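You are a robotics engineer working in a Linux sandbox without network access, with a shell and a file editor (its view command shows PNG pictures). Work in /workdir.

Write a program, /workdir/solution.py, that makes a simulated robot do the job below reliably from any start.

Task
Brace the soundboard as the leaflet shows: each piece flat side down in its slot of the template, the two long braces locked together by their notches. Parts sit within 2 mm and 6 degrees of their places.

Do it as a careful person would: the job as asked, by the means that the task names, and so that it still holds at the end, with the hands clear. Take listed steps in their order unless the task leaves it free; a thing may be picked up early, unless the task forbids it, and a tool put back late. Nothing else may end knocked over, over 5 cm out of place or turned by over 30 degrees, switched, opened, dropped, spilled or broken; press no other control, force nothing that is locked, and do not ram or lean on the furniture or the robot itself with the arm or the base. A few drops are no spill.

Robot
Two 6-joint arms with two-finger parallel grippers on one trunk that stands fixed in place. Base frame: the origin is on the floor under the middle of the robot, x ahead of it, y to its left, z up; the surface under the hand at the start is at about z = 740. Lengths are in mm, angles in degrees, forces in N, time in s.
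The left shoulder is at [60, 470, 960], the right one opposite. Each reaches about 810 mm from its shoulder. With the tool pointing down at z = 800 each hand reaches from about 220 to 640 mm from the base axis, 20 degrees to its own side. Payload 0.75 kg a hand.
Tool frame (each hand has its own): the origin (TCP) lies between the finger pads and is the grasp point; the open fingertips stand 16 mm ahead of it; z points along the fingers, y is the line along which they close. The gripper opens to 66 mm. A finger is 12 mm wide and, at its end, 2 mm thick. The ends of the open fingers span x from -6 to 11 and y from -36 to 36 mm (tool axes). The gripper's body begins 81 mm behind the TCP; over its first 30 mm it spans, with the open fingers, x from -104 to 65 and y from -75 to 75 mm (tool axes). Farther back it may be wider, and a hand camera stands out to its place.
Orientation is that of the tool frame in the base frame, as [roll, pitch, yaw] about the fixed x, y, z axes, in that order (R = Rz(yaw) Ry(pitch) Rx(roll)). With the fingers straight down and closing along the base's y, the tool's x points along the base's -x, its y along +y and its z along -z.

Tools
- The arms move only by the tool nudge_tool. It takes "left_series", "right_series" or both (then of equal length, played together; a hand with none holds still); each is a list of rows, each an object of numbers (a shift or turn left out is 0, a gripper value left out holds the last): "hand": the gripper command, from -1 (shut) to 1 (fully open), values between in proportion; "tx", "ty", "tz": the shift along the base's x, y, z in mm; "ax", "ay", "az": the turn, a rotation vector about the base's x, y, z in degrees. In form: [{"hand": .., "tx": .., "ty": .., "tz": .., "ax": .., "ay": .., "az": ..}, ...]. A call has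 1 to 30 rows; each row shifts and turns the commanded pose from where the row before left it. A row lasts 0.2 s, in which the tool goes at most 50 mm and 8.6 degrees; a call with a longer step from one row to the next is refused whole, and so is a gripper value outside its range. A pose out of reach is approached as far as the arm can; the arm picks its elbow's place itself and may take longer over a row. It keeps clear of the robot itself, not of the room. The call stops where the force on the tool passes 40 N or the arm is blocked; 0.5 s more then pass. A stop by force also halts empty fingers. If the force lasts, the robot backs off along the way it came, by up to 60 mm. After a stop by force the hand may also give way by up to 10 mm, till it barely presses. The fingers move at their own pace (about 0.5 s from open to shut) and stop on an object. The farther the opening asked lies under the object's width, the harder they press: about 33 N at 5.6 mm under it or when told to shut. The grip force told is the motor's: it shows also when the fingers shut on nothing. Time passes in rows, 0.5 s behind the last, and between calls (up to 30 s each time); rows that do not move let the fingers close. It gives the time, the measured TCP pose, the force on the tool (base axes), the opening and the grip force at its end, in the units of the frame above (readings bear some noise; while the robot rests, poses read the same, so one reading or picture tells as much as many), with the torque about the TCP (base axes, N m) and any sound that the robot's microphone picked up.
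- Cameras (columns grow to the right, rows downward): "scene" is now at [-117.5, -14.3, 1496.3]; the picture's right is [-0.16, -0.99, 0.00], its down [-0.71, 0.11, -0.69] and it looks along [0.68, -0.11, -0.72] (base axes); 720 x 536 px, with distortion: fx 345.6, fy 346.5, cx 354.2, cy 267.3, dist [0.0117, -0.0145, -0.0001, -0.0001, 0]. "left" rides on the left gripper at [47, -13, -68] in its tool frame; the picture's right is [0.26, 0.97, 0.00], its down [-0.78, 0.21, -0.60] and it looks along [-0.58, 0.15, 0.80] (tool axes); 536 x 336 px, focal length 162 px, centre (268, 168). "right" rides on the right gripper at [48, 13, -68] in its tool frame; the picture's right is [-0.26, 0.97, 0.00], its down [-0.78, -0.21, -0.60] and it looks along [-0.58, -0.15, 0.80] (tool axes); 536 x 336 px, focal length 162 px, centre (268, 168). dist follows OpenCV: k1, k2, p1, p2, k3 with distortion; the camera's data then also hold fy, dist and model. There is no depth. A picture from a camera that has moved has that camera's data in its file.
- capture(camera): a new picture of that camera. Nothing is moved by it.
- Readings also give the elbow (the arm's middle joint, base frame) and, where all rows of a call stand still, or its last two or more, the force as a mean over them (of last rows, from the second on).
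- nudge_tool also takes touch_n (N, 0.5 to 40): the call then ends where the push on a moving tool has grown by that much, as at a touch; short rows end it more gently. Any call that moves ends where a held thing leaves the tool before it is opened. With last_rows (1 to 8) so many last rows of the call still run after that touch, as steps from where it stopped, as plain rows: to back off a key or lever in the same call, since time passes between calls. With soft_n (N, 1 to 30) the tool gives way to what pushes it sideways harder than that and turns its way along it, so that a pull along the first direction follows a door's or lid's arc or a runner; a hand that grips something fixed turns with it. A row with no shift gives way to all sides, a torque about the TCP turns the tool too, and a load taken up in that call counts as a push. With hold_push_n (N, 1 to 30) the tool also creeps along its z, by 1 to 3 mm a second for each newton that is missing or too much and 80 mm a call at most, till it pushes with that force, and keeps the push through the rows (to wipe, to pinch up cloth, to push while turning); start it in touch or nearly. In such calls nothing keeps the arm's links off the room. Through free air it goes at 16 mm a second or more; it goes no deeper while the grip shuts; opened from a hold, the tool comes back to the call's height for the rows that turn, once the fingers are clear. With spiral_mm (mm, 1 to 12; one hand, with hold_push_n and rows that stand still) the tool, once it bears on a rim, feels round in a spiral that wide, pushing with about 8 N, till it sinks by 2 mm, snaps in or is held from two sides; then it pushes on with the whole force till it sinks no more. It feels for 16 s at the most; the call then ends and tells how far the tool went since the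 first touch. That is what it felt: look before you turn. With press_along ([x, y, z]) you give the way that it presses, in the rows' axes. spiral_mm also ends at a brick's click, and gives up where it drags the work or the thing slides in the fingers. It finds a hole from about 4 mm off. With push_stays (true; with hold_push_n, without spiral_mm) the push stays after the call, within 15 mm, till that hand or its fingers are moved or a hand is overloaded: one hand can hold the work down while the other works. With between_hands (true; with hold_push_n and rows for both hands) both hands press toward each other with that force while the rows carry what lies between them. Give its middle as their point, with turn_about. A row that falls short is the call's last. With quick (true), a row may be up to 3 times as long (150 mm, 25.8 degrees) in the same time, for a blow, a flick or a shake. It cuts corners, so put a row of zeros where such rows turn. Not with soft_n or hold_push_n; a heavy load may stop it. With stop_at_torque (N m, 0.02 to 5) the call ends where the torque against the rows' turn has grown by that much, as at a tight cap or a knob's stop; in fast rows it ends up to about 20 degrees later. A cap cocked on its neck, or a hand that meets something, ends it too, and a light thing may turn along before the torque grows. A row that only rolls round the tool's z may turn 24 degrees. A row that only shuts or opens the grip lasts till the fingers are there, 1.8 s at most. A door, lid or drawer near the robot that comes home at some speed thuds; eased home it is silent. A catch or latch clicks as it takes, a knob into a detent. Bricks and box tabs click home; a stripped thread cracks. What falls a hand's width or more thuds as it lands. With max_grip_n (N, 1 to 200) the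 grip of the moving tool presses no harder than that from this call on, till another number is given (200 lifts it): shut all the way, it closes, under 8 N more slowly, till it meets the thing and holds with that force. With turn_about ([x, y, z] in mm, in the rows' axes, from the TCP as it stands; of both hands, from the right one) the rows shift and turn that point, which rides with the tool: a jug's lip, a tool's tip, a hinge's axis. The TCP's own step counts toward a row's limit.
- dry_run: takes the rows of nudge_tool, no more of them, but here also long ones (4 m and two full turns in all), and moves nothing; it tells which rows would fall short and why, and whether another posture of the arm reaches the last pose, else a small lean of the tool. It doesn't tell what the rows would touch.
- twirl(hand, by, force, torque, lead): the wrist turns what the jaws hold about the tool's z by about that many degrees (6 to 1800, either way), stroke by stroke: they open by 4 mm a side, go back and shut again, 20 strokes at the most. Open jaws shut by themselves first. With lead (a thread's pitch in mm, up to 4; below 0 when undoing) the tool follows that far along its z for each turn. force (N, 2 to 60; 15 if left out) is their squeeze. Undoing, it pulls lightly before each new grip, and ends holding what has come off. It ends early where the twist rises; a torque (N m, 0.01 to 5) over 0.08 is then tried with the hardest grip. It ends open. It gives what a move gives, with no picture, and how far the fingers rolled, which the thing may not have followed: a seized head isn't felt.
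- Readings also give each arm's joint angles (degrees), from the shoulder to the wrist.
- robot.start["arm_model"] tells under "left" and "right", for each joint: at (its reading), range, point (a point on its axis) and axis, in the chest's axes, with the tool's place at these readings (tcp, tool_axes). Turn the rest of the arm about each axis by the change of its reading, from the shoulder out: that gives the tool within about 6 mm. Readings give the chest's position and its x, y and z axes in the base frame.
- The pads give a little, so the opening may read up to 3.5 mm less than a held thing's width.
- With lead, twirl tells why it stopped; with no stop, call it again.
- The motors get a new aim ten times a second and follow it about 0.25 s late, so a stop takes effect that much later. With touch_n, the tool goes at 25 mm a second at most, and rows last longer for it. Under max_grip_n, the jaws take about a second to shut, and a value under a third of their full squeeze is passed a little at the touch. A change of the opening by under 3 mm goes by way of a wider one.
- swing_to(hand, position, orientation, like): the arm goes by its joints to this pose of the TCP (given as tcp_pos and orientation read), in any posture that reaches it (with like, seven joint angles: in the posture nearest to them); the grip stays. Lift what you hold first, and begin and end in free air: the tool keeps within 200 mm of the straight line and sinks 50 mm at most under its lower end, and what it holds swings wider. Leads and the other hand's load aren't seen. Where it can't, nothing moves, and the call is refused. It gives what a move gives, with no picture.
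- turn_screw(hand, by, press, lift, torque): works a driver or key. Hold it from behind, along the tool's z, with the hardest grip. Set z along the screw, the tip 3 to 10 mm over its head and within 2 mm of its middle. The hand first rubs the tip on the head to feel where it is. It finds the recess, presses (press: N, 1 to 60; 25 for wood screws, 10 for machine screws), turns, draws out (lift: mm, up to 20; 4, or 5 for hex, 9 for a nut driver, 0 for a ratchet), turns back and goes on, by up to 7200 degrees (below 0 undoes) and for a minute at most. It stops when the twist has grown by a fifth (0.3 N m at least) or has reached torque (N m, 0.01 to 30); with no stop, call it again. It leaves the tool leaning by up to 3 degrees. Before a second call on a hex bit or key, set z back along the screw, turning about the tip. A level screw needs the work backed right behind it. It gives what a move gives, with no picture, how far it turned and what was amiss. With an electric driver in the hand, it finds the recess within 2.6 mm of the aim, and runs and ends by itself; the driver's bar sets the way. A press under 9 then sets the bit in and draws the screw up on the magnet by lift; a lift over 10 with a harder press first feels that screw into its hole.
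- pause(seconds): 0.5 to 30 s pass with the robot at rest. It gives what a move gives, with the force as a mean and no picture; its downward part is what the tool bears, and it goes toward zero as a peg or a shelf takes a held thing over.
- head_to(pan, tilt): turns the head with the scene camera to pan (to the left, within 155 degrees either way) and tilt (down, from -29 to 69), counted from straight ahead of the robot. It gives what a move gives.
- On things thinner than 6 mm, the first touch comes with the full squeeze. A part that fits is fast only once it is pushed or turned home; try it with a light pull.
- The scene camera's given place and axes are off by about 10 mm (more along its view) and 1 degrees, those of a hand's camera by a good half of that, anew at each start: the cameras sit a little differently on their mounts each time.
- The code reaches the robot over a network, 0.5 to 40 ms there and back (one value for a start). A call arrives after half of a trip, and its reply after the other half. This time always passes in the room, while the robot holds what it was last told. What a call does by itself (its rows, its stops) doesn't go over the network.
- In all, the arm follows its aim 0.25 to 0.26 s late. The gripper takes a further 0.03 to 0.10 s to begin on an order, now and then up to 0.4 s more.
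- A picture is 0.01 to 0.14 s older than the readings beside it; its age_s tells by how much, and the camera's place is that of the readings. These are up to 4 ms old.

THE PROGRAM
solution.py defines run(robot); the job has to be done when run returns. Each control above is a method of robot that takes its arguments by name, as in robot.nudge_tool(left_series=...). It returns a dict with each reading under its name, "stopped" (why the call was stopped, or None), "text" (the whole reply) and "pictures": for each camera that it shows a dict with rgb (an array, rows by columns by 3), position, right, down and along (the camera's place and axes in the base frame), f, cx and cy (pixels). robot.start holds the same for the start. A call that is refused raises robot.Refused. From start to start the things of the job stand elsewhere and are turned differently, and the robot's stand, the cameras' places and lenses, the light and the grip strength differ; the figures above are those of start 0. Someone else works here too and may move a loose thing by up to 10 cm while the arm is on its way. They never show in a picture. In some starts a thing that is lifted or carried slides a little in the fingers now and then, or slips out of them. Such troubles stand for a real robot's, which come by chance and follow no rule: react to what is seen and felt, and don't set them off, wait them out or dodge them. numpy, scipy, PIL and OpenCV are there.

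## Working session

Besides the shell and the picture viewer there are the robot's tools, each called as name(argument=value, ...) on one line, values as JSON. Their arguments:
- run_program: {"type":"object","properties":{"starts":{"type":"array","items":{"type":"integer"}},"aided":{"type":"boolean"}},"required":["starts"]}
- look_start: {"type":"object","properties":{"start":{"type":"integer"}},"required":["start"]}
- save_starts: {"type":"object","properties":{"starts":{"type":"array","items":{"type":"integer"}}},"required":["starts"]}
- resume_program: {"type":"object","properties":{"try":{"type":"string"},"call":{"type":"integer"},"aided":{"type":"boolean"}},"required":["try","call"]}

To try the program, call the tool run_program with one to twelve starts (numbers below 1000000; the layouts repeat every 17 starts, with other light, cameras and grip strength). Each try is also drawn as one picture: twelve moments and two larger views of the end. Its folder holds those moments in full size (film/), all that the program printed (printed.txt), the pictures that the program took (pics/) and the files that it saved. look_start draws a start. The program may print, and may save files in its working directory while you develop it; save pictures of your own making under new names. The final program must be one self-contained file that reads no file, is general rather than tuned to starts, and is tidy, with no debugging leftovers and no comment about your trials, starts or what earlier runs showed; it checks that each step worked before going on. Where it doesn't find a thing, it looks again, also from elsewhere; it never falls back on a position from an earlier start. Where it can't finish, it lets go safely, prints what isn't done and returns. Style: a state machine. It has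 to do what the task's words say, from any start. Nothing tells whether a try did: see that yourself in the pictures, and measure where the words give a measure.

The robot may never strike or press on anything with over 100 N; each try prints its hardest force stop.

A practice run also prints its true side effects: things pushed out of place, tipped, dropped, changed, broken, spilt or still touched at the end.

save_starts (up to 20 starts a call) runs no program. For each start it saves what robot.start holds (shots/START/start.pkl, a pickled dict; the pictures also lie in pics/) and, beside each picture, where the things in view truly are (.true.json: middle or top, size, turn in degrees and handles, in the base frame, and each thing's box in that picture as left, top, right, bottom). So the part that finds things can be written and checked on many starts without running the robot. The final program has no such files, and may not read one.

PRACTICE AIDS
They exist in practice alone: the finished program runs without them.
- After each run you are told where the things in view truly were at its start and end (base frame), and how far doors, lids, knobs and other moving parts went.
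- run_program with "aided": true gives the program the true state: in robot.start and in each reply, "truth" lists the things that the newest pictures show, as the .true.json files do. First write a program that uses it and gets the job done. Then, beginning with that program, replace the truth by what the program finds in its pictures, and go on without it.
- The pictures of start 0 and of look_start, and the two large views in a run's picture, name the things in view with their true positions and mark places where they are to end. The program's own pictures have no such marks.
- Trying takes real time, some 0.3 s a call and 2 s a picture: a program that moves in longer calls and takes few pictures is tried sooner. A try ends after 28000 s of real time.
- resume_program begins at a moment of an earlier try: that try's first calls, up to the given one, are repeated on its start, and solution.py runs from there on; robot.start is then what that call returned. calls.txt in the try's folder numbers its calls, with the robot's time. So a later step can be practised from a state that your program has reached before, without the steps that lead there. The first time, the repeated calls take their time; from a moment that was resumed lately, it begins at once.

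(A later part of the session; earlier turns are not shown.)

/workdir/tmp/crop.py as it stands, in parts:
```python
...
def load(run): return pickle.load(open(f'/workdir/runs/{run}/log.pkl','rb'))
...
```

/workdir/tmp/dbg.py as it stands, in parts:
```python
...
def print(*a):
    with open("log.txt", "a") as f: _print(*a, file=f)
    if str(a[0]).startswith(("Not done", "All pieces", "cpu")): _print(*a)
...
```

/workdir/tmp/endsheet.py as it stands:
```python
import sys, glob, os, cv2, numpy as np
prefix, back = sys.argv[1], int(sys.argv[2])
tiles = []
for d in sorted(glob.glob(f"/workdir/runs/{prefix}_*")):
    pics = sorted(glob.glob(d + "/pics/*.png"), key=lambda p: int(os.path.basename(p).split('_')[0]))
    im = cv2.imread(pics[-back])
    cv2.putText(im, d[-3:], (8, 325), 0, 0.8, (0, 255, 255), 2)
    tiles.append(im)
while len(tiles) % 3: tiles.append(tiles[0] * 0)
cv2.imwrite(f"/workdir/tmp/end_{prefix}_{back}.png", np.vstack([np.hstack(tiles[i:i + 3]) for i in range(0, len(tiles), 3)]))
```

View /workdir/tmp/end_032_2.png

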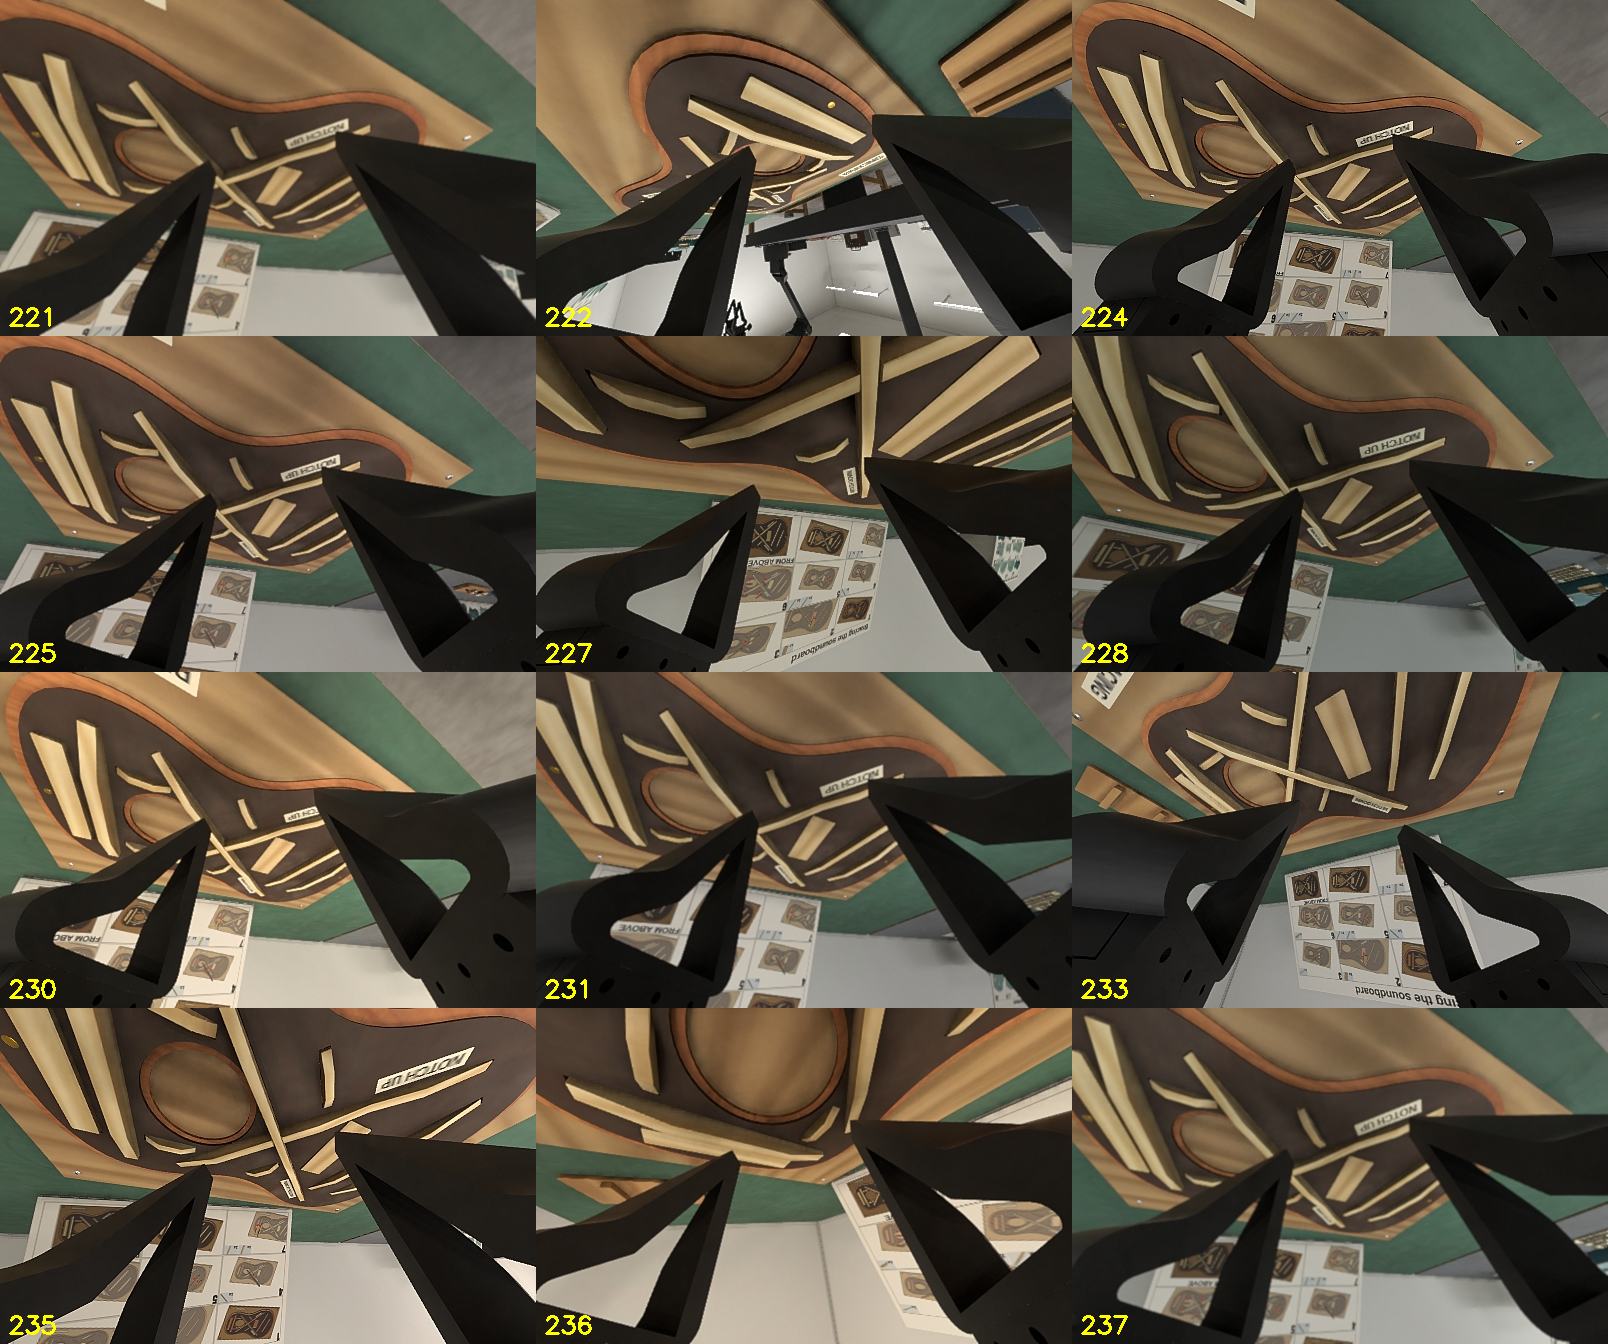

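run_program(starts=[223,226,229,232,234,252,253,269,270,500001,777777,912345])

```text
start 223: the program ran to its end; ended at 1266 s after 591 calls; force stops 0; side effects: none; picture: runs/033_start223/film.png
truly, at the start (base frame, mm): notched long brace middle [490.0, 172.0, 748.0], turned 2.0 degrees; lapped long brace middle [486.0, 221.0, 748.0], turned 5.0 degrees; thick cross bar middle [420.0, -615.0, 748.0], turned 164.0 degrees; long tone bar middle [495.0, 273.0, 746.0], turned 2.0 degrees; short tone bar middle [419.0, 396.0, 746.0], turned 91.0 degrees; finger brace middle [509.0, -369.0, 745.0], turned -10.0 degrees; finger brace middle [519.0, -423.0, 745.0], turned -106.0 degrees; finger brace middle [771.0, -408.0, 745.0], turned -67.0 degrees; finger brace middle [629.0, -470.0, 745.0], turned 146.0 degrees; bridge plate middle [438.0, -409.0, 748.0], turned -81.0 degrees; flat neck brace middle [412.0, -504.0, 757.0], turned 24.0 degrees; silver pickup middle [378.0, 718.0, 751.0], turned -90.0 degrees; wide pickup ring middle [490.0, 718.0, 743.0], turned -90.0 degrees; slim white pickup middle [378.0, 790.0, 751.0], turned -90.0 degrees; slim pickup ring middle [490.0, 790.0, 743.0], turned -90.0 degrees; ribbed rest middle [399.0, -476.0, 747.0], turned -66.0 degrees
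truly, at the end (base frame, mm): notched long brace middle [482.0, -97.0, 763.0], turned -45.0 degrees; lapped long brace middle [519.0, -97.0, 763.0], turned -135.0 degrees; thick cross bar middle [501.0, -243.0, 763.0], turned -180.0 degrees; long tone bar middle [488.0, 19.0, 761.0], turned -16.0 degrees; short tone bar middle [518.0, 62.0, 761.0], turned 164.0 degrees; finger brace middle [441.0, -104.0, 760.0], turned 45.0 degrees; finger brace middle [553.0, -207.0, 760.0], turned -90.0 degrees; finger brace middle [446.0, -207.0, 760.0], turned -90.0 degrees; finger brace middle [560.0, -104.0, 760.0], turned 135.0 degrees; bridge plate middle [500.0, -41.0, 757.0], turned 180.0 degrees; flat neck brace middle [500.0, -272.0, 758.0], turned 0.0 degrees; ribbed rest middle [399.0, -476.0, 747.0], turned -66.0 degrees; silver pickup middle [378.0, 718.0, 751.0], turned -90.0 degrees
Setback: the long tone bar isn't where it should be
All pieces are in their slots.

start 226: the program ran to its end; ended at 1153 s after 561 calls; force stops 0; side effects: none; picture: runs/033_start226/film.png
truly, at the start (base frame, mm): notched long brace middle [538.0, 194.0, 748.0], turned -4.0 degrees; lapped long brace middle [490.0, 228.0, 748.0], turned 0.0 degrees; thick cross bar middle [392.0, -363.0, 748.0], turned -173.0 degrees; long tone bar middle [532.0, 262.0, 746.0], turned -4.0 degrees; short tone bar middle [699.0, 346.0, 746.0], turned -76.0 degrees; finger brace middle [703.0, -408.0, 745.0], turned 131.0 degrees; finger brace middle [574.0, -389.0, 745.0], turned 18.0 degrees; finger brace middle [614.0, -463.0, 745.0], turned -41.0 degrees; finger brace middle [608.0, -508.0, 745.0], turned -159.0 degrees; bridge plate middle [403.0,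 -433.0, 756.0], turned 155.0 degrees; flat neck brace middle [423.0, -498.0, 757.0], turned 8.0 degrees; ribbed rest middle [419.0, -468.0, 747.0], turned -82.0 degrees
truly, at the end (base frame, mm): notched long brace middle [482.0, -97.0, 763.0], turned -45.0 degrees; lapped long brace middle [519.0, -97.0, 763.0], turned -135.0 degrees; thick cross bar middle [499.0, -243.0, 763.0], turned -180.0 degrees; long tone bar middle [488.0, 18.0, 761.0], turned -16.0 degrees; short tone bar middle [518.0, 62.0, 761.0], turned -16.0 degrees; finger brace middle [447.0, -207.0, 760.0], turned -90.0 degrees; finger brace middle [442.0, -104.0, 760.0], turned 45.0 degrees; finger brace middle [560.0, -104.0, 760.0], turned -45.0 degrees; finger brace middle [553.0, -207.0, 760.0], turned -90.0 degrees; bridge plate middle [500.0, -40.0, 757.0], turned 180.0 degrees; flat neck brace middle [500.0, -272.0, 758.0], turned 0.0 degrees; ribbed rest middle [419.0, -468.0, 747.0], turned -82.0 degrees; silver pickup middle [378.0, 718.0, 751.0], turned -90.0 degrees
All pieces are in their slots.

start 229: the program ran to its end; ended at 1327 s after 655 calls; force stops 0; side effects: none; picture: runs/033_start229/film.png
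truly, at the start (base frame, mm): notched long brace middle [619.0, 263.0, 748.0], turned 173.0 degrees; lapped long brace middle [588.0, 314.0, 748.0], turned -2.0 degrees; thick cross bar middle [511.0, -251.0, 748.0], turned 2.0 degrees; long tone bar middle [470.0, 473.0, 746.0], turned -1.0 degrees; short tone bar middle [672.0, 417.0, 746.0], turned -142.0 degrees; finger brace middle [687.0, -253.0, 745.0], turned 26.0 degrees; finger brace middle [611.0, -297.0, 745.0], turned 2.0 degrees; finger brace middle [759.0, -315.0, 745.0], turned 32.0 degrees; finger brace middle [566.0, -482.0, 745.0], turned 136.0 degrees; bridge plate middle [608.0, -382.0, 742.0], turned 105.0 degrees; flat neck brace middle [457.0, -377.0, 757.0], turned 4.0 degrees; ribbed rest middle [455.0, -346.0, 747.0], turned -86.0 degrees
truly, at the end (base frame, mm): notched long brace middle [532.0, 3.0, 763.0], turned -45.0 degrees; lapped long brace middle [568.0, 3.0, 763.0], turned -135.0 degrees; thick cross bar middle [551.0, -143.0, 763.0], turned 0.0 degrees; long tone bar middle [538.0, 119.0, 761.0], turned -16.0 degrees; short tone bar middle [568.0, 162.0, 761.0], turned 164.0 degrees; finger brace middle [603.0, -107.0, 760.0], turned 90.0 degrees; finger brace middle [491.0, -5.0, 760.0], turned 45.0 degrees; finger brace middle [497.0, -108.0, 760.0], turned 90.0 degrees; finger brace middle [609.0, -4.0, 760.0], turned -45.0 degrees; bridge plate middle [550.0, 60.0, 757.0], turned 0.0 degrees; flat neck brace middle [550.0, -172.0, 758.0], turned 0.0 degrees; ribbed rest middle [455.0, -346.0, 747.0], turned -86.0 degrees
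All pieces are in their slots.

start 232: the program ran to its end; ended at 1172 s after 584 calls; force stops 0; side effects: none; picture: runs/033_start232/film.png
truly, at the start (base frame, mm): notched long brace middle [530.0, 184.0, 748.0], turned -3.0 degrees; lapped long brace middle [546.0, 223.0, 748.0], turned 3.0 degrees; thick cross bar middle [517.0, -380.0, 748.0], turned 6.0 degrees; long tone bar middle [556.0, 261.0, 746.0], turned 1.0 degrees; short tone bar middle [541.0, 383.0, 746.0], turned 45.0 degrees; finger brace middle [686.0, -389.0, 745.0], turned -2.0 degrees; finger brace middle [628.0, -426.0, 745.0], turned 169.0 degrees; finger brace middle [735.0, -463.0, 745.0], turned 45.0 degrees; finger brace middle [653.0, -581.0, 745.0], turned 12.0 degrees; bridge plate middle [551.0, -452.0, 748.0], turned -89.0 degrees; flat neck brace middle [477.0, -519.0, 757.0], turned -8.0 degrees; ribbed rest middle [481.0, -488.0, 747.0], turned -98.0 degrees
truly, at the end (base frame, mm): notched long brace middle [532.0, -97.0, 763.0], turned -45.0 degrees; lapped long brace middle [569.0, -96.0, 763.0], turned -135.0 degrees; thick cross bar middle [550.0, -243.0, 763.0], turned 0.0 degrees; long tone bar middle [538.0, 19.0, 761.0], turned -16.0 degrees; short tone bar middle [567.0, 62.0, 761.0], turned -16.0 degrees; finger brace middle [492.0, -104.0, 760.0], turned 45.0 degrees; finger brace middle [610.0, -104.0, 760.0], turned 135.0 degrees; finger brace middle [497.0, -207.0, 760.0], turned 90.0 degrees; finger brace middle [603.0, -207.0, 760.0], turned 90.0 degrees; bridge plate middle [550.0, -40.0, 757.0], turned 180.0 degrees; flat neck brace middle [550.0, -272.0, 758.0], turned 0.0 degrees; ribbed rest middle [481.0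, -488.0, 747.0], turned -98.0 degrees; silver pickup middle [428.0, 718.0, 751.0], turned -90.0 degrees
Setback: the short tone bar didn't go in
Setback: the short tone bar didn't go in
All pieces are in their slots.

start 234: the program ran to its end; ended at 1154 s after 563 calls; force stops 0; side effects: none; picture: runs/033_start234/film.png
truly, at the start (base frame, mm): notched long brace middle [483.0, 180.0, 748.0], turned -176.0 degrees; lapped long brace middle [465.0, 217.0, 748.0], turned 0.0 degrees; thick cross bar middle [424.0, -371.0, 748.0], turned -9.0 degrees; long tone bar middle [534.0, 262.0, 746.0], turned 11.0 degrees; short tone bar middle [394.0, 412.0, 746.0], turned -87.0 degrees; finger brace middle [723.0, -303.0, 745.0], turned 14.0 degrees; finger brace middle [670.0, -398.0, 745.0], turned -87.0 degrees; finger brace middle [522.0, -473.0, 745.0], turned -171.0 degrees; finger brace middle [605.0, -487.0, 745.0], turned 12.0 degrees; bridge plate middle [538.0, -402.0, 747.0], turned -19.0 degrees; flat neck brace middle [390.0, -503.0, 757.0], turned 7.0 degrees; ribbed rest middle [386.0, -473.0, 747.0], turned -83.0 degrees
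truly, at the end (base frame, mm): notched long brace middle [482.0, -98.0, 763.0], turned -45.0 degrees; lapped long brace middle [519.0, -97.0, 763.0], turned -135.0 degrees; thick cross bar middle [501.0, -244.0, 763.0], turned 0.0 degrees; long tone bar middle [488.0, 19.0, 761.0], turned -16.0 degrees; short tone bar middle [518.0, 62.0, 761.0], turned -16.0 degrees; finger brace middle [553.0, -207.0, 760.0], turned 90.0 degrees; finger brace middle [447.0, -208.0, 760.0], turned -90.0 degrees; finger brace middle [560.0, -104.0, 760.0], turned 135.0 degrees; finger brace middle [442.0, -104.0, 760.0], turned 45.0 degrees; bridge plate middle [500.0, -40.0, 757.0], turned 0.0 degrees; flat neck brace middle [500.0, -272.0, 758.0], turned 0.0 degrees; ribbed rest middle [386.0, -473.0, 747.0], turned -83.0 degrees; silver pickup middle [378.0, 718.0, 751.0], turned -90.0 degrees
All pieces are in their slots.

start 252: the program ran to its end; ended at 1144 s after 584 calls; force stops 0; side effects: none; picture: runs/033_start252/film.png
truly, at the start (base frame, mm): notched long brace middle [549.0, 243.0, 748.0], turned 4.0 degrees; lapped long brace middle [549.0, 280.0, 748.0], turned -1.0 degrees; thick cross bar middle [469.0, -321.0, 748.0], turned 1.0 degrees; long tone bar middle [538.0, 336.0, 746.0], turned 2.0 degrees; short tone bar middle [548.0, 454.0, 746.0], turned 38.0 degrees; finger brace middle [699.0, -312.0, 745.0], turned 45.0 degrees; finger brace middle [617.0, -340.0, 745.0], turned -8.0 degrees; finger brace middle [677.0, -377.0, 745.0], turned -163.0 degrees; finger brace middle [584.0, -380.0, 745.0], turned 31.0 degrees; bridge plate middle [518.0, -369.0, 753.0], turned 93.0 degrees; flat neck brace middle [471.0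, -438.0, 757.0], turned 1.0 degrees; ribbed rest middle [471.0, -407.0, 747.0], turned -89.0 degrees
truly, at the end (base frame, mm): notched long brace middle [532.0, -47.0, 763.0], turned -45.0 degrees; lapped long brace middle [569.0, -47.0, 763.0], turned -135.0 degrees; thick cross bar middle [551.0, -193.0, 763.0], turned 0.0 degrees; long tone bar middle [538.0, 68.0, 761.0], turned -16.0 degrees; short tone bar middle [568.0, 112.0, 761.0], turned -16.0 degrees; finger brace middle [497.0, -157.0, 760.0], turned 89.0 degrees; finger brace middle [610.0, -54.0, 760.0], turned -45.0 degrees; finger brace middle [603.0, -157.0, 760.0], turned -90.0 degrees; finger brace middle [491.0, -53.0, 760.0], turned 45.0 degrees; bridge plate middle [550.0, 9.0, 757.0], turned -180.0 degrees; flat neck brace middle [550.0, -222.0, 758.0], turned 0.0 degrees; ribbed rest middle [471.0, -407.0, 747.0], turned -89.0 degrees
Setback: the finger brace isn't seated
All pieces are in their slots.

start 253: the program ran to its end; ended at 2142 s after 949 calls; force stops 0; side effects: none; picture: runs/033_start253/film.png
truly, at the start (base frame, mm): notched long brace middle [603.0, 242.0, 748.0], turned -2.0 degrees; lapped long brace middle [506.0, 292.0, 748.0], turned 1.0 degrees; thick cross bar middle [465.0, -311.0, 748.0], turned 0.0 degrees; long tone bar middle [597.0, 320.0, 746.0], turned -2.0 degrees; short tone bar middle [544.0, 468.0, 746.0], turned 165.0 degrees; finger brace middle [685.0, -379.0, 745.0], turned -107.0 degrees; finger brace middle [679.0, -331.0, 745.0], turned -2.0 degrees; finger brace middle [622.0, -425.0, 745.0], turned -73.0 degrees; finger brace middle [607.0, -502.0, 745.0], turned 13.0 degrees; bridge plate middle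 [563.0, -363.0, 742.0], turned 104.0 degrees; flat neck brace middle [483.0, -427.0, 757.0], turned 8.0 degrees; ribbed rest middle [478.0, -396.0, 747.0], turned -82.0 degrees
truly, at the end (base frame, mm): notched long brace middle [532.0, -47.0, 763.0], turned -45.0 degrees; lapped long brace middle [568.0, -47.0, 763.0], turned -135.0 degrees; thick cross bar middle [551.0, -193.0, 763.0], turned 0.0 degrees; long tone bar middle [537.0, 69.0, 761.0], turned -16.0 degrees; short tone bar middle [568.0, 112.0, 761.0], turned 164.0 degrees; finger brace middle [497.0, -157.0, 760.0], turned -90.0 degrees; finger brace middle [610.0, -54.0, 760.0], turned -45.0 degrees; finger brace middle [491.0, -53.0, 760.0], turned 45.0 degrees; finger brace middle [603.0, -157.0, 760.0], turned 90.0 degrees; bridge plate middle [550.0, 10.0, 757.0], turned 0.0 degrees; flat neck brace middle [550.0, -223.0, 758.0], turned 0.0 degrees; ribbed rest middle [477.0, -396.0, 747.0], turned -82.0 degrees; silver pickup middle [428.0, 768.0, 751.0], turned -90.0 degrees
Setback: the finger brace isn't where it should be
Setback: the finger brace isn't where it should be
Setback: the finger brace isn't to be found
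Setback: the finger brace isn't seated
All pieces are in their slots.

start 269: the program ran to its end; ended at 1101 s after 550 calls; force stops 0; side effects: none; picture: runs/033_start269/film.png
truly, at the start (base frame, mm): notched long brace middle [549.0, 243.0, 748.0], turned 4.0 degrees; lapped long brace middle [549.0, 280.0, 748.0], turned -1.0 degrees; thick cross bar middle [469.0, -321.0, 748.0], turned 1.0 degrees; long tone bar middle [538.0, 336.0, 746.0], turned 2.0 degrees; short tone bar middle [548.0, 454.0, 746.0], turned 38.0 degrees; finger brace middle [699.0, -312.0, 745.0], turned 45.0 degrees; finger brace middle [617.0, -340.0, 745.0], turned -8.0 degrees; finger brace middle [677.0, -377.0, 745.0], turned -163.0 degrees; finger brace middle [584.0, -380.0, 745.0], turned 31.0 degrees; bridge plate middle [518.0, -369.0, 753.0], turned 93.0 degrees; flat neck brace middle [471.0, -438.0, 757.0], turned 1.0 degrees; ribbed rest middle [471.0, -407.0, 747.0], turned -89.0 degrees
truly, at the end (base frame, mm): notched long brace middle [532.0, -47.0, 763.0], turned -45.0 degrees; lapped long brace middle [569.0, -47.0, 763.0], turned -135.0 degrees; thick cross bar middle [550.0, -193.0, 763.0], turned 0.0 degrees; long tone bar middle [538.0, 69.0, 761.0], turned -16.0 degrees; short tone bar middle [567.0, 113.0, 761.0], turned -16.0 degrees; finger brace middle [497.0, -158.0, 760.0], turned 90.0 degrees; finger brace middle [610.0, -54.0, 760.0], turned -45.0 degrees; finger brace middle [603.0, -157.0, 760.0], turned -90.0 degrees; finger brace middle [491.0, -54.0, 760.0], turned 45.0 degrees; bridge plate middle [550.0, 10.0, 757.0], turned -180.0 degrees; flat neck brace middle [550.0, -222.0, 758.0], turned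 0.0 degrees; ribbed rest middle [471.0, -407.0, 747.0], turned -89.0 degrees
Setback: the finger brace isn't seated
All pieces are in their slots.

start 270: the program ran to its end; ended at 1382 s after 668 calls; force stops 0; side effects: none; picture: runs/033_start270/film.png
truly, at the start (base frame, mm): notched long brace middle [603.0, 242.0, 748.0], turned -2.0 degrees; lapped long brace middle [506.0, 292.0, 748.0], turned 1.0 degrees; thick cross bar middle [465.0, -311.0, 748.0], turned 0.0 degrees; long tone bar middle [597.0, 320.0, 746.0], turned -2.0 degrees; short tone bar middle [545.0, 468.0, 746.0], turned 165.0 degrees; finger brace middle [685.0, -379.0, 745.0], turned -107.0 degrees; finger brace middle [679.0, -331.0, 745.0], turned -2.0 degrees; finger brace middle [622.0, -425.0, 745.0], turned -73.0 degrees; finger brace middle [607.0, -502.0, 745.0], turned 13.0 degrees; bridge plate middle [563.0, -363.0, 742.0], turned 104.0 degrees; flat neck brace middle [482.0, -427.0, 757.0], turned 8.0 degrees; ribbed rest middle [478.0, -397.0, 747.0], turned -82.0 degrees
truly, at the end (base frame, mm): notched long brace middle [531.0, -46.0, 763.0], turned -45.0 degrees; lapped long brace middle [569.0, -46.0, 763.0], turned -135.0 degrees; thick cross bar middle [550.0, -194.0, 763.0], turned 0.0 degrees; long tone bar middle [538.0, 69.0, 761.0], turned -16.0 degrees; short tone bar middle [568.0, 112.0, 761.0], turned 164.0 degrees; finger brace middle [497.0, -157.0, 760.0], turned -90.0 degrees; finger brace middle [491.0, -53.0, 760.0], turned 45.0 degrees; finger brace middle [610.0, -54.0, 760.0], turned -45.0 degrees; finger brace middle [603.0, -157.0, 760.0], turned 90.0 degrees; bridge plate middle [550.0, 10.0, 757.0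], turned 0.0 degrees; flat neck brace middle [550.0, -222.0, 758.0], turned 0.0 degrees; ribbed rest middle [476.0, -397.0, 747.0], turned -82.0 degrees
Setback: the fingers don't get to their place on the bridge plate
Setback: the fingers don't get to their place on the bridge plate
Setback: the finger brace isn't seated
Setback: the finger brace didn't go in
All pieces are in their slots.

start 500001: the program ran to its end; ended at 1146 s after 577 calls; force stops 0; side effects: none; picture: runs/033_start500001/film.png
truly, at the start (base frame, mm): notched long brace middle [549.0, 243.0, 748.0], turned 4.0 degrees; lapped long brace middle [549.0, 280.0, 748.0], turned -1.0 degrees; thick cross bar middle [469.0, -321.0, 748.0], turned 1.0 degrees; long tone bar middle [538.0, 336.0, 746.0], turned 2.0 degrees; short tone bar middle [548.0, 454.0, 746.0], turned 38.0 degrees; finger brace middle [699.0, -312.0, 745.0], turned 45.0 degrees; finger brace middle [617.0, -340.0, 745.0], turned -8.0 degrees; finger brace middle [677.0, -377.0, 745.0], turned -163.0 degrees; finger brace middle [584.0, -380.0, 745.0], turned 31.0 degrees; bridge plate middle [518.0, -369.0, 753.0], turned 93.0 degrees; flat neck brace middle [471.0, -438.0, 757.0], turned 1.0 degrees; ribbed rest middle [471.0, -407.0, 747.0], turned -89.0 degrees
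truly, at the end (base frame, mm): notched long brace middle [532.0, -47.0, 763.0], turned -45.0 degrees; lapped long brace middle [569.0, -47.0, 763.0], turned -135.0 degrees; thick cross bar middle [551.0, -193.0, 763.0], turned 0.0 degrees; long tone bar middle [538.0, 69.0, 761.0], turned -16.0 degrees; short tone bar middle [568.0, 111.0, 761.0], turned -16.0 degrees; finger brace middle [497.0, -158.0, 760.0], turned 90.0 degrees; finger brace middle [610.0, -54.0, 760.0], turned -45.0 degrees; finger brace middle [491.0, -53.0, 760.0], turned -135.0 degrees; finger brace middle [603.0, -157.0, 760.0], turned 90.0 degrees; bridge plate middle [550.0, 10.0, 757.0], turned -180.0 degrees; flat neck brace middle [550.0, -222.0, 758.0], turned 0.0 degrees; ribbed rest middle [471.0, -407.0, 747.0], turned -89.0 degrees; silver pickup middle [428.0, 768.0, 751.0], turned -90.0 degrees
Setback: the short tone bar didn't go in
Setback: the finger brace isn't seated
All pieces are in their slots.

start 777777: the program ran to its end; ended at 1484 s after 654 calls; force stops 0; side effects: none; picture: runs/033_start777777/film.png
truly, at the start (base frame, mm): notched long brace middle [490.0, 174.0, 748.0], turned 2.0 degrees; lapped long brace middle [527.0, 231.0, 748.0], turned 3.0 degrees; thick cross bar middle [563.0, -606.0, 748.0], turned -4.0 degrees; long tone bar middle [466.0, 269.0, 746.0], turned 0.0 degrees; short tone bar middle [522.0, 345.0, 746.0], turned -155.0 degrees; finger brace middle [654.0, -378.0, 745.0], turned -149.0 degrees; finger brace middle [546.0, -447.0, 745.0], turned -35.0 degrees; finger brace middle [542.0, -386.0, 745.0], turned -47.0 degrees; finger brace middle [616.0, -538.0, 745.0], turned 49.0 degrees; bridge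 plate middle [409.0, -372.0, 753.0], turned -34.0 degrees; flat neck brace middle [401.0, -460.0, 757.0], turned -30.0 degrees; silver pickup middle [378.0, 718.0, 751.0], turned -90.0 degrees; wide pickup ring middle [490.0, 718.0, 743.0], turned -90.0 degrees; slim white pickup middle [378.0, 790.0, 751.0], turned -90.0 degrees; slim pickup ring middle [490.0, 790.0, 743.0], turned -90.0 degrees; ribbed rest middle [417.0, -433.0, 747.0], turned -120.0 degrees
truly, at the end (base frame, mm): notched long brace middle [482.0, -97.0, 763.0], turned -45.0 degrees; lapped long brace middle [519.0, -96.0, 763.0], turned -135.0 degrees; thick cross bar middle [500.0, -243.0, 763.0], turned 0.0 degrees; long tone bar middle [488.0, 19.0, 761.0], turned -16.0 degrees; short tone bar middle [518.0, 62.0, 761.0], turned 164.0 degrees; finger brace middle [447.0, -207.0, 760.0], turned -90.0 degrees; finger brace middle [560.0, -104.0, 760.0], turned -45.0 degrees; finger brace middle [442.0, -103.0, 760.0], turned 45.0 degrees; finger brace middle [553.0, -207.0, 760.0], turned 90.0 degrees; bridge plate middle [500.0, -40.0, 757.0], turned -180.0 degrees; flat neck brace middle [500.0, -272.0, 758.0], turned 0.0 degrees; ribbed rest middle [417.0, -433.0, 747.0], turned -120.0 degrees; silver pickup middle [378.0, 718.0, 751.0], turned -90.0 degrees
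Setback: the bridge plate isn't where it should be
Setback: the left arm stopped in row 17 (left hand): the held thing left the tool; the commanded pose is now the measured one
Setback: the finger brace isn't where it should be
Setback: the finger brace isn't where it should be
All pieces are in their slots.

start 912345: the program ran to its end; ended at 1430 s after 693 calls; force stops 0; side effects: none; picture: runs/033_start912345/film.png
truly, at the start (base frame, mm): notched long brace middle [523.0, 285.0, 748.0], turned 1.0 degrees; lapped long brace middle [524.0, 330.0, 748.0], turned 0.0 degrees; thick cross bar middle [382.0, -467.0, 748.0], turned 87.0 degrees; long tone bar middle [520.0, 372.0, 746.0], turned 1.0 degrees; short tone bar middle [542.0, 450.0, 746.0], turned -51.0 degrees; finger brace middle [689.0, -294.0, 745.0], turned 125.0 degrees; finger brace middle [569.0, -278.0, 745.0], turned -14.0 degrees; finger brace middle [624.0, -366.0, 745.0], turned 164.0 degrees; finger brace middle [628.0, -489.0, 745.0], turned 74.0 degrees; bridge plate middle [537.0, -356.0, 752.0], turned 36.0 degrees; flat neck brace middle [492.0, -434.0, 757.0], turned 9.0 degrees; ribbed rest middle [487.0, -404.0, 747.0], turned -81.0 degrees
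truly, at the end (base frame, mm): notched long brace middle [532.0, 3.0, 763.0], turned -45.0 degrees; lapped long brace middle [569.0, 4.0, 763.0], turned -135.0 degrees; thick cross bar middle [551.0, -144.0, 763.0], turned 180.0 degrees; long tone bar middle [538.0, 118.0, 761.0], turned -16.0 degrees; short tone bar middle [568.0, 161.0, 761.0], turned -16.0 degrees; finger brace middle [497.0, -107.0, 760.0], turned -90.0 degrees; finger brace middle [609.0, -5.0, 760.0], turned 135.0 degrees; finger brace middle [492.0, -4.0, 760.0], turned -135.0 degrees; finger brace middle [603.0, -108.0, 760.0], turned 90.0 degrees; bridge plate middle [550.0, 60.0, 757.0], turned 180.0 degrees; flat neck brace middle [550.0, -172.0, 758.0], turned 0.0 degrees; ribbed rest middle [487.0, -404.0, 747.0], turned -81.0 degrees
Setback: the bridge plate isn't where it should be
Setback: the bridge plate isn't seated
Setback: the fingers don't get to their place on the notched long brace
All pieces are in their slots.
```

```bash
cd /workdir
cat > tmp/farsheet.py <<'EOF'
import sys, glob, os, json, cv2, numpy as np
far = {"032_start235": (609, -54), "032_start236": (609, -54), "032_start227": (609, -4), "032_start233": (609, -4),
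       "033_start229": (609, -4), "033_start232": (609, -104), "033_start252": (609, -54), "033_start253": (609, -54),
       "033_start269": (609, -54), "033_start270": (609, -54), "033_start500001": (609, -54), "033_start912345": (609, -4)}
tiles = []
for run, (x, y) in far.items():
    pics = sorted(glob.glob(f"/workdir/runs/{run}/pics/*.png"), key=lambda p: int(os.path.basename(p).split('_')[0]))
    last_scene = max(i for i, p in enumerate(pics) if "scene" in p)
    cands = []
    for p in pics[last_scene + 1:]:
        c = json.load(open(p[:-4] + ".json"))
        d = np.array([x, y, 760]) - c["position"]
        l = np.array([c["right"], c["down"], c["along"]]) @ d
        u, v = c["f"] * l[:2] / l[2] + [c["cx"], c["cy"]]
        if l[2] > 0 and 40 < u < 496 and 35 < v < 300:
            im = cv2.imread(p)
            crop = cv2.getRectSubPix(im, (80, 64), (float(u), float(v)))
            cands.append((l[2] * (1 + 3 * (crop.max(2) < 40).mean()), crop))
    cands.sort(key=lambda e: e[0])
    row = [cv2.resize(c, None, fx=3.3, fy=3.3, interpolation=cv2.INTER_CUBIC) for _, c in cands[:2]]
    t = np.hstack(row)
    cv2.putText(t, run[9:], (6, 22), 0, 0.7, (0, 255, 255), 2)
    tiles.append(t)
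cv2.imwrite("/workdir/tmp/far.png", np.vstack([np.hstack(tiles[i:i + 3]) for i in range(0, 12, 3)]))
EOF
python tmp/farsheet.py; python tmp/endsheet.py 033 2
```

```text
(no output)
```

View /workdir/tmp/far.png

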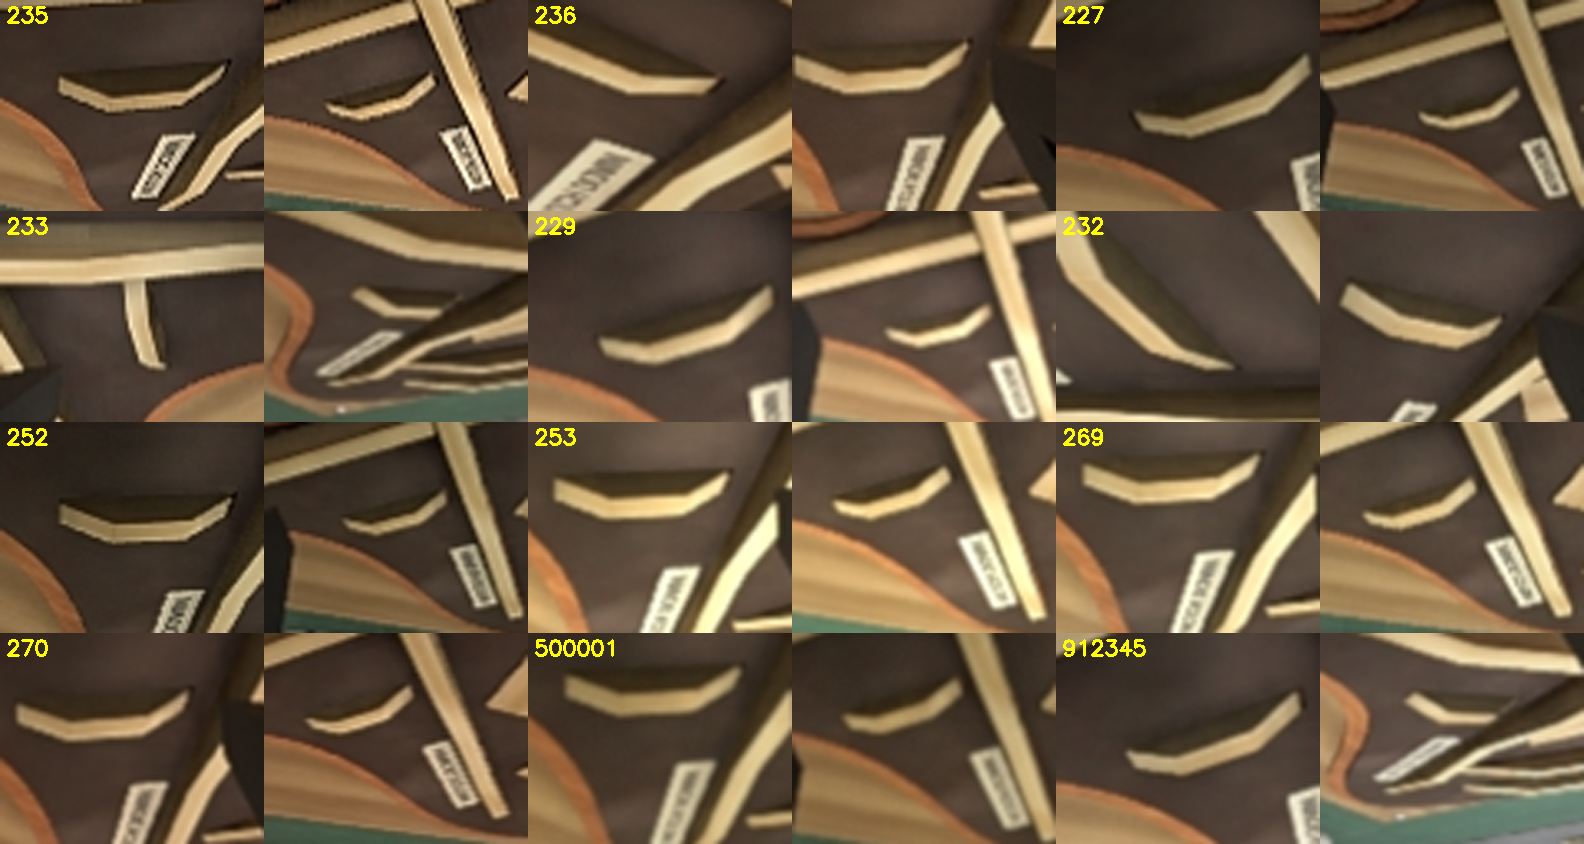

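View /workdir/runs/033_start253/film.png

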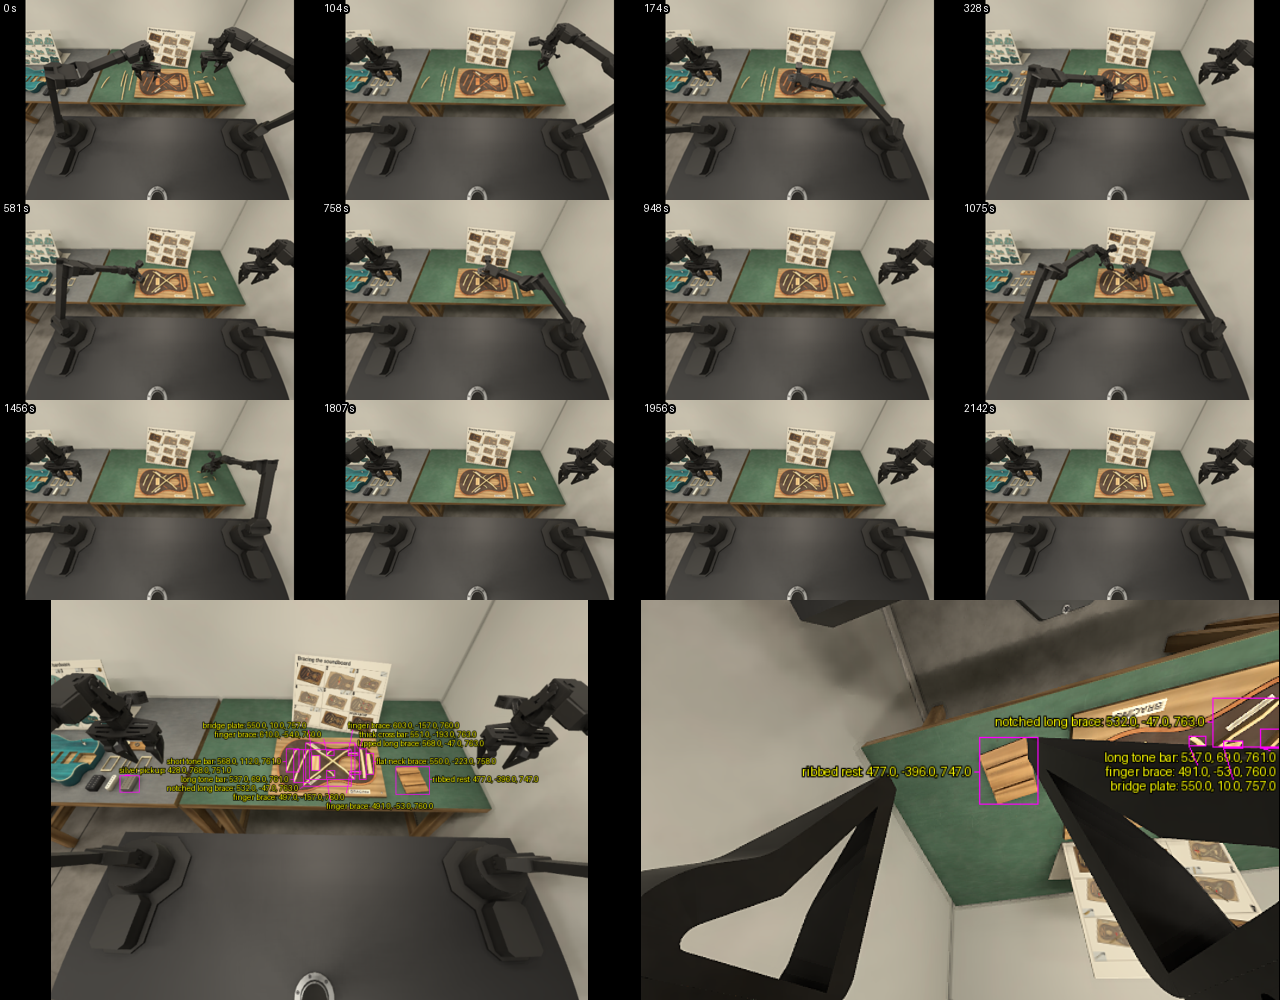

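```bash
cd /workdir; cat > tmp/scenes.py <<'EOF'
import sys, glob, os, json, cv2, numpy as np
run, lo, hi = sys.argv[1], int(sys.argv[2]), int(sys.argv[3])
pics = sorted(glob.glob(f"/workdir/runs/{run}/pics/*scene.png"), key=lambda p: int(os.path.basename(p).split('_')[0]))
print([os.path.basename(p)[:-10] for p in pics])
tiles = []
for p in pics[lo:hi]:
    c = json.load(open(p[:-4] + ".json"))
    l = np.array([c["right"], c["down"], c["along"]]) @ (np.array([540, -200, 750]) - c["position"])
    u, v = c["f"] * l[:2] / l[2] + [c["cx"], c["cy"]]
    t = cv2.resize(cv2.getRectSubPix(cv2.imread(p), (260, 130), (float(u), float(v))), None, fx=2.8, fy=2.8, interpolation=cv2.INTER_CUBIC)
    cv2.putText(t, run[9:] + " #" + os.path.basename(p)[:-10], (6, 22), 0, 0.7, (0, 255, 255), 2)
    tiles.append(t)
while len(tiles) % 2: tiles.append(tiles[0] * 0)
cv2.imwrite(f"/workdir/tmp/scenes_{run}.png", np.vstack([np.hstack(tiles[i:i + 2]) for i in range(0, len(tiles), 2)]))
EOF
python tmp/scenes.py 033_start253 6 14; for r in 032_start231 032_start236 033_start777777 032_start225; do python tmp/scenes.py $r 6 14; done
```

```text
['000', '003', '048', '108', '150', '177', '235', '275', '310', '361', '418', '448', '487', '515', '560', '695', '782', '826', '867', '910', '949', '986']
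['000', '003', '052', '071', '113', '166', '211', '239', '293', '339', '379', '426', '463', '505', '517', '606', '643', '682']
['000', '003', '052', '097', '129', '164', '210', '253', '275', '332', '368', '412', '425', '495', '572', '624', '672', '715', '750']
['000', '003', '052', '070', '112', '164', '213', '232', '278', '328', '373', '411', '453', '494', '534', '549', '561', '606', '645', '683']
['000', '003', '052', '102', '148', '175', '235', '277', '343', '428', '490', '530', '574', '623', '662', '698']
```

View /workdir/tmp/scenes_033_start253.png

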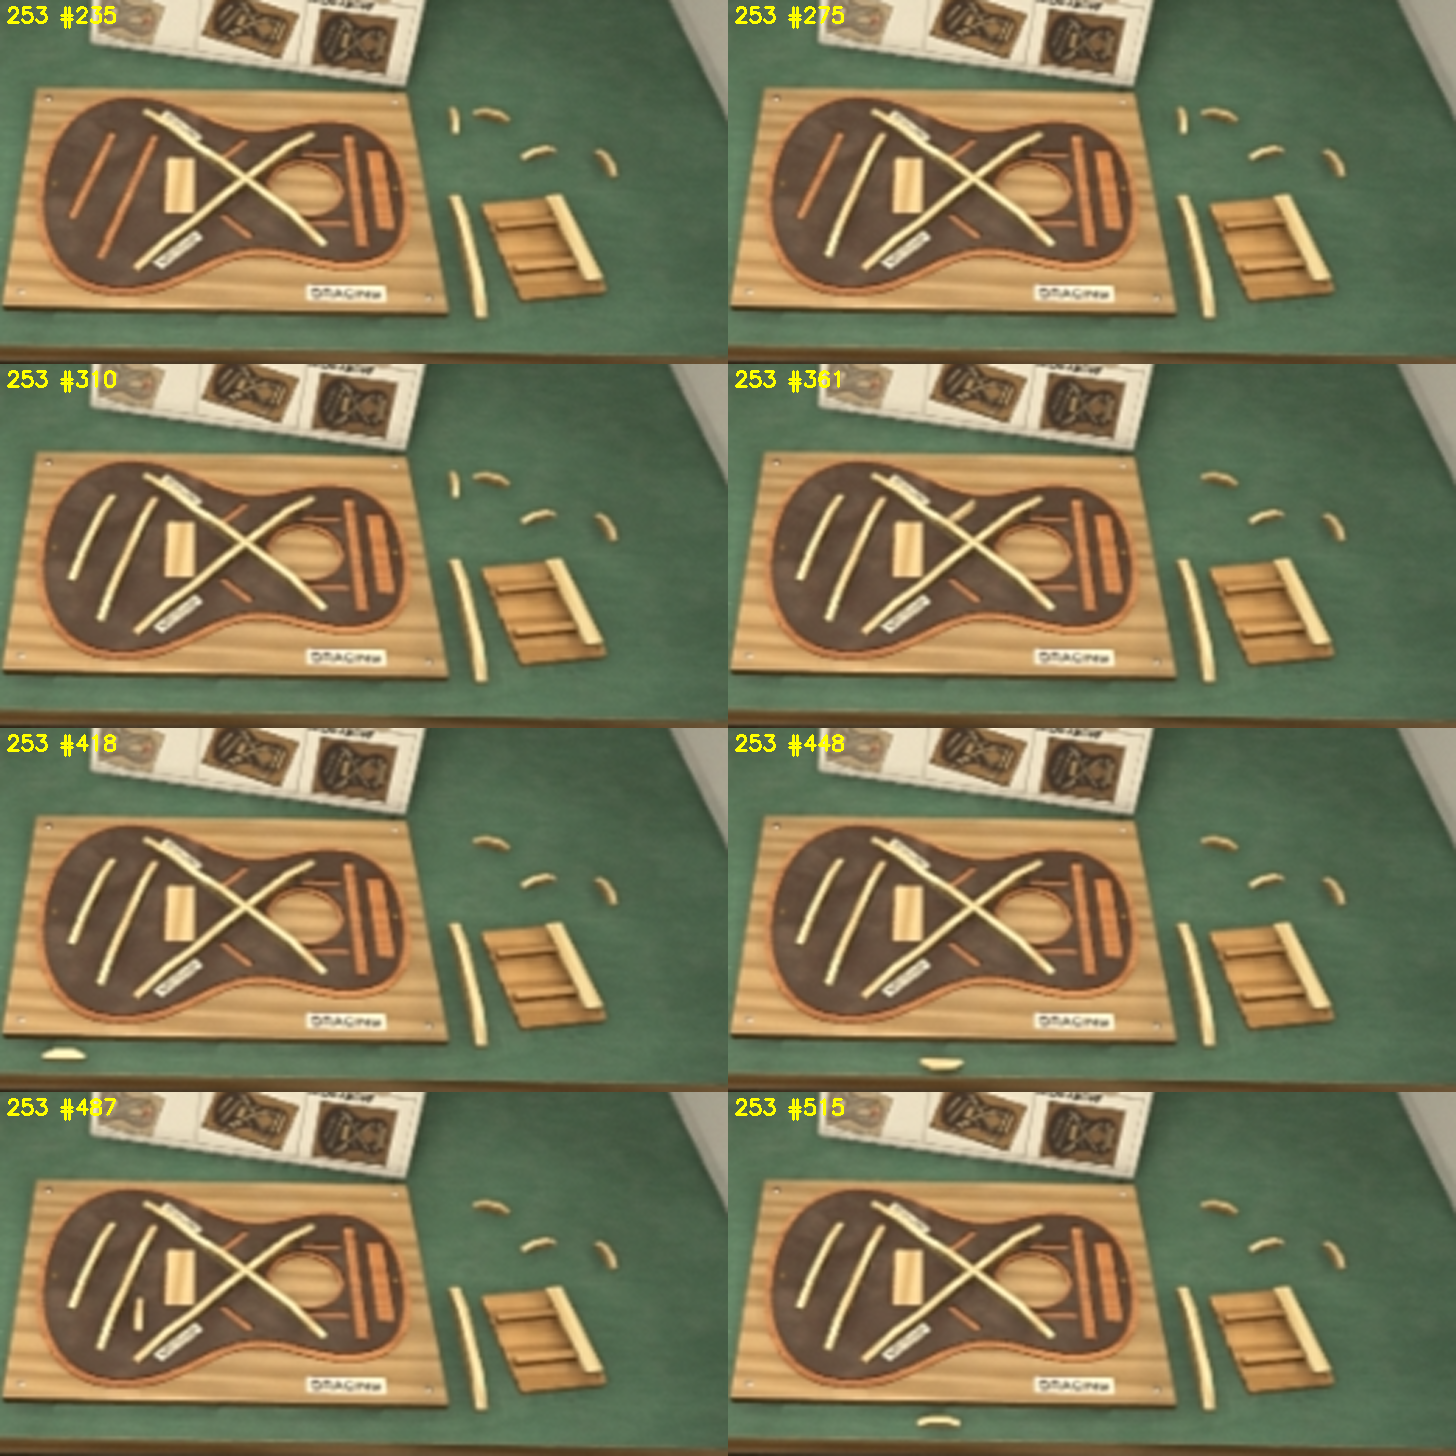

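```bash
cd /workdir; cat > tmp/scenes2.py <<'EOF'
import json, cv2, numpy as np
items = [("032_start231", "505"), ("032_start231", "517"), ("032_start236", "412"), ("032_start236", "425"), ("032_start236", "275"),
         ("033_start777777", "534"), ("033_start777777", "549"), ("033_start777777", "561"), ("033_start253", "560"), ("033_start253", "695"),
         ("032_start225", "428"), ("032_start225", "490")]
tiles = []
for run, n in items:
    p = f"/workdir/runs/{run}/pics/{n}_scene.png"
    c = json.load(open(p[:-4] + ".json"))
    l = np.array([c["right"], c["down"], c["along"]]) @ (np.array([520, -130, 750]) - c["position"])
    u, v = c["f"] * l[:2] / l[2] + [c["cx"], c["cy"]]
    t = cv2.resize(cv2.getRectSubPix(cv2.imread(p), (330, 150), (float(u), float(v))), None, fx=1.65, fy=1.65, interpolation=cv2.INTER_CUBIC)
    cv2.putText(t, run[9:] + " #" + n, (6, 22), 0, 0.7, (0, 255, 255), 2)
    tiles.append(t)
cv2.imwrite("/workdir/tmp/slips.png", np.vstack([np.hstack(tiles[i:i + 3]) for i in range(0, len(tiles), 3)]))
EOF
python tmp/scenes2.py; cat runs/03[23]_*/printed.txt | sed 's/row [0-9]*/row N/' | sort | uniq -c | sort -rn; echo; grep -L Setback runs/03[23]_*/printed.txt | wc -l; cmp solution.py runs/033_start253/solution.py && echo "solution.py is the tried file"; grep -n -E '#|"""' solution.py | grep -i -E 'start [0-9]|run [0-9]|tried|trial|earlier|layout|debug|todo' ; grep -n -E '\bopen\(|imwrite|pickle|np\.(save|load)|truth' solution.py
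```

```text
     24 All pieces are in their slots.
     10 Setback: the finger brace isn't where it should be
      9 Setback: the finger brace isn't seated
      6 Setback: the bridge plate isn't where it should be
      4 Setback: the short tone bar didn't go in
      3 Setback: the left arm stopped in row N (left hand): the held thing left the tool; the commanded pose is now the measured one
      3 Setback: the flat neck brace isn't seated
      3 Setback: the fingers don't get to their place on the bridge plate
      2 Setback: the finger brace didn't go in
      1 Setback: the right arm stopped in row N (right hand): the held thing left the tool; the commanded pose is now the measured one
      1 Setback: the long tone bar isn't where it should be
      1 Setback: the fingers don't get to their place on the notched long brace
      1 Setback: the finger brace isn't to be found
      1 Setback: the bridge plate isn't seated

6
solution.py is the tried file
1451:        at its stations; None if there is none. A place that the arm fails to get to isn't tried again."""
```

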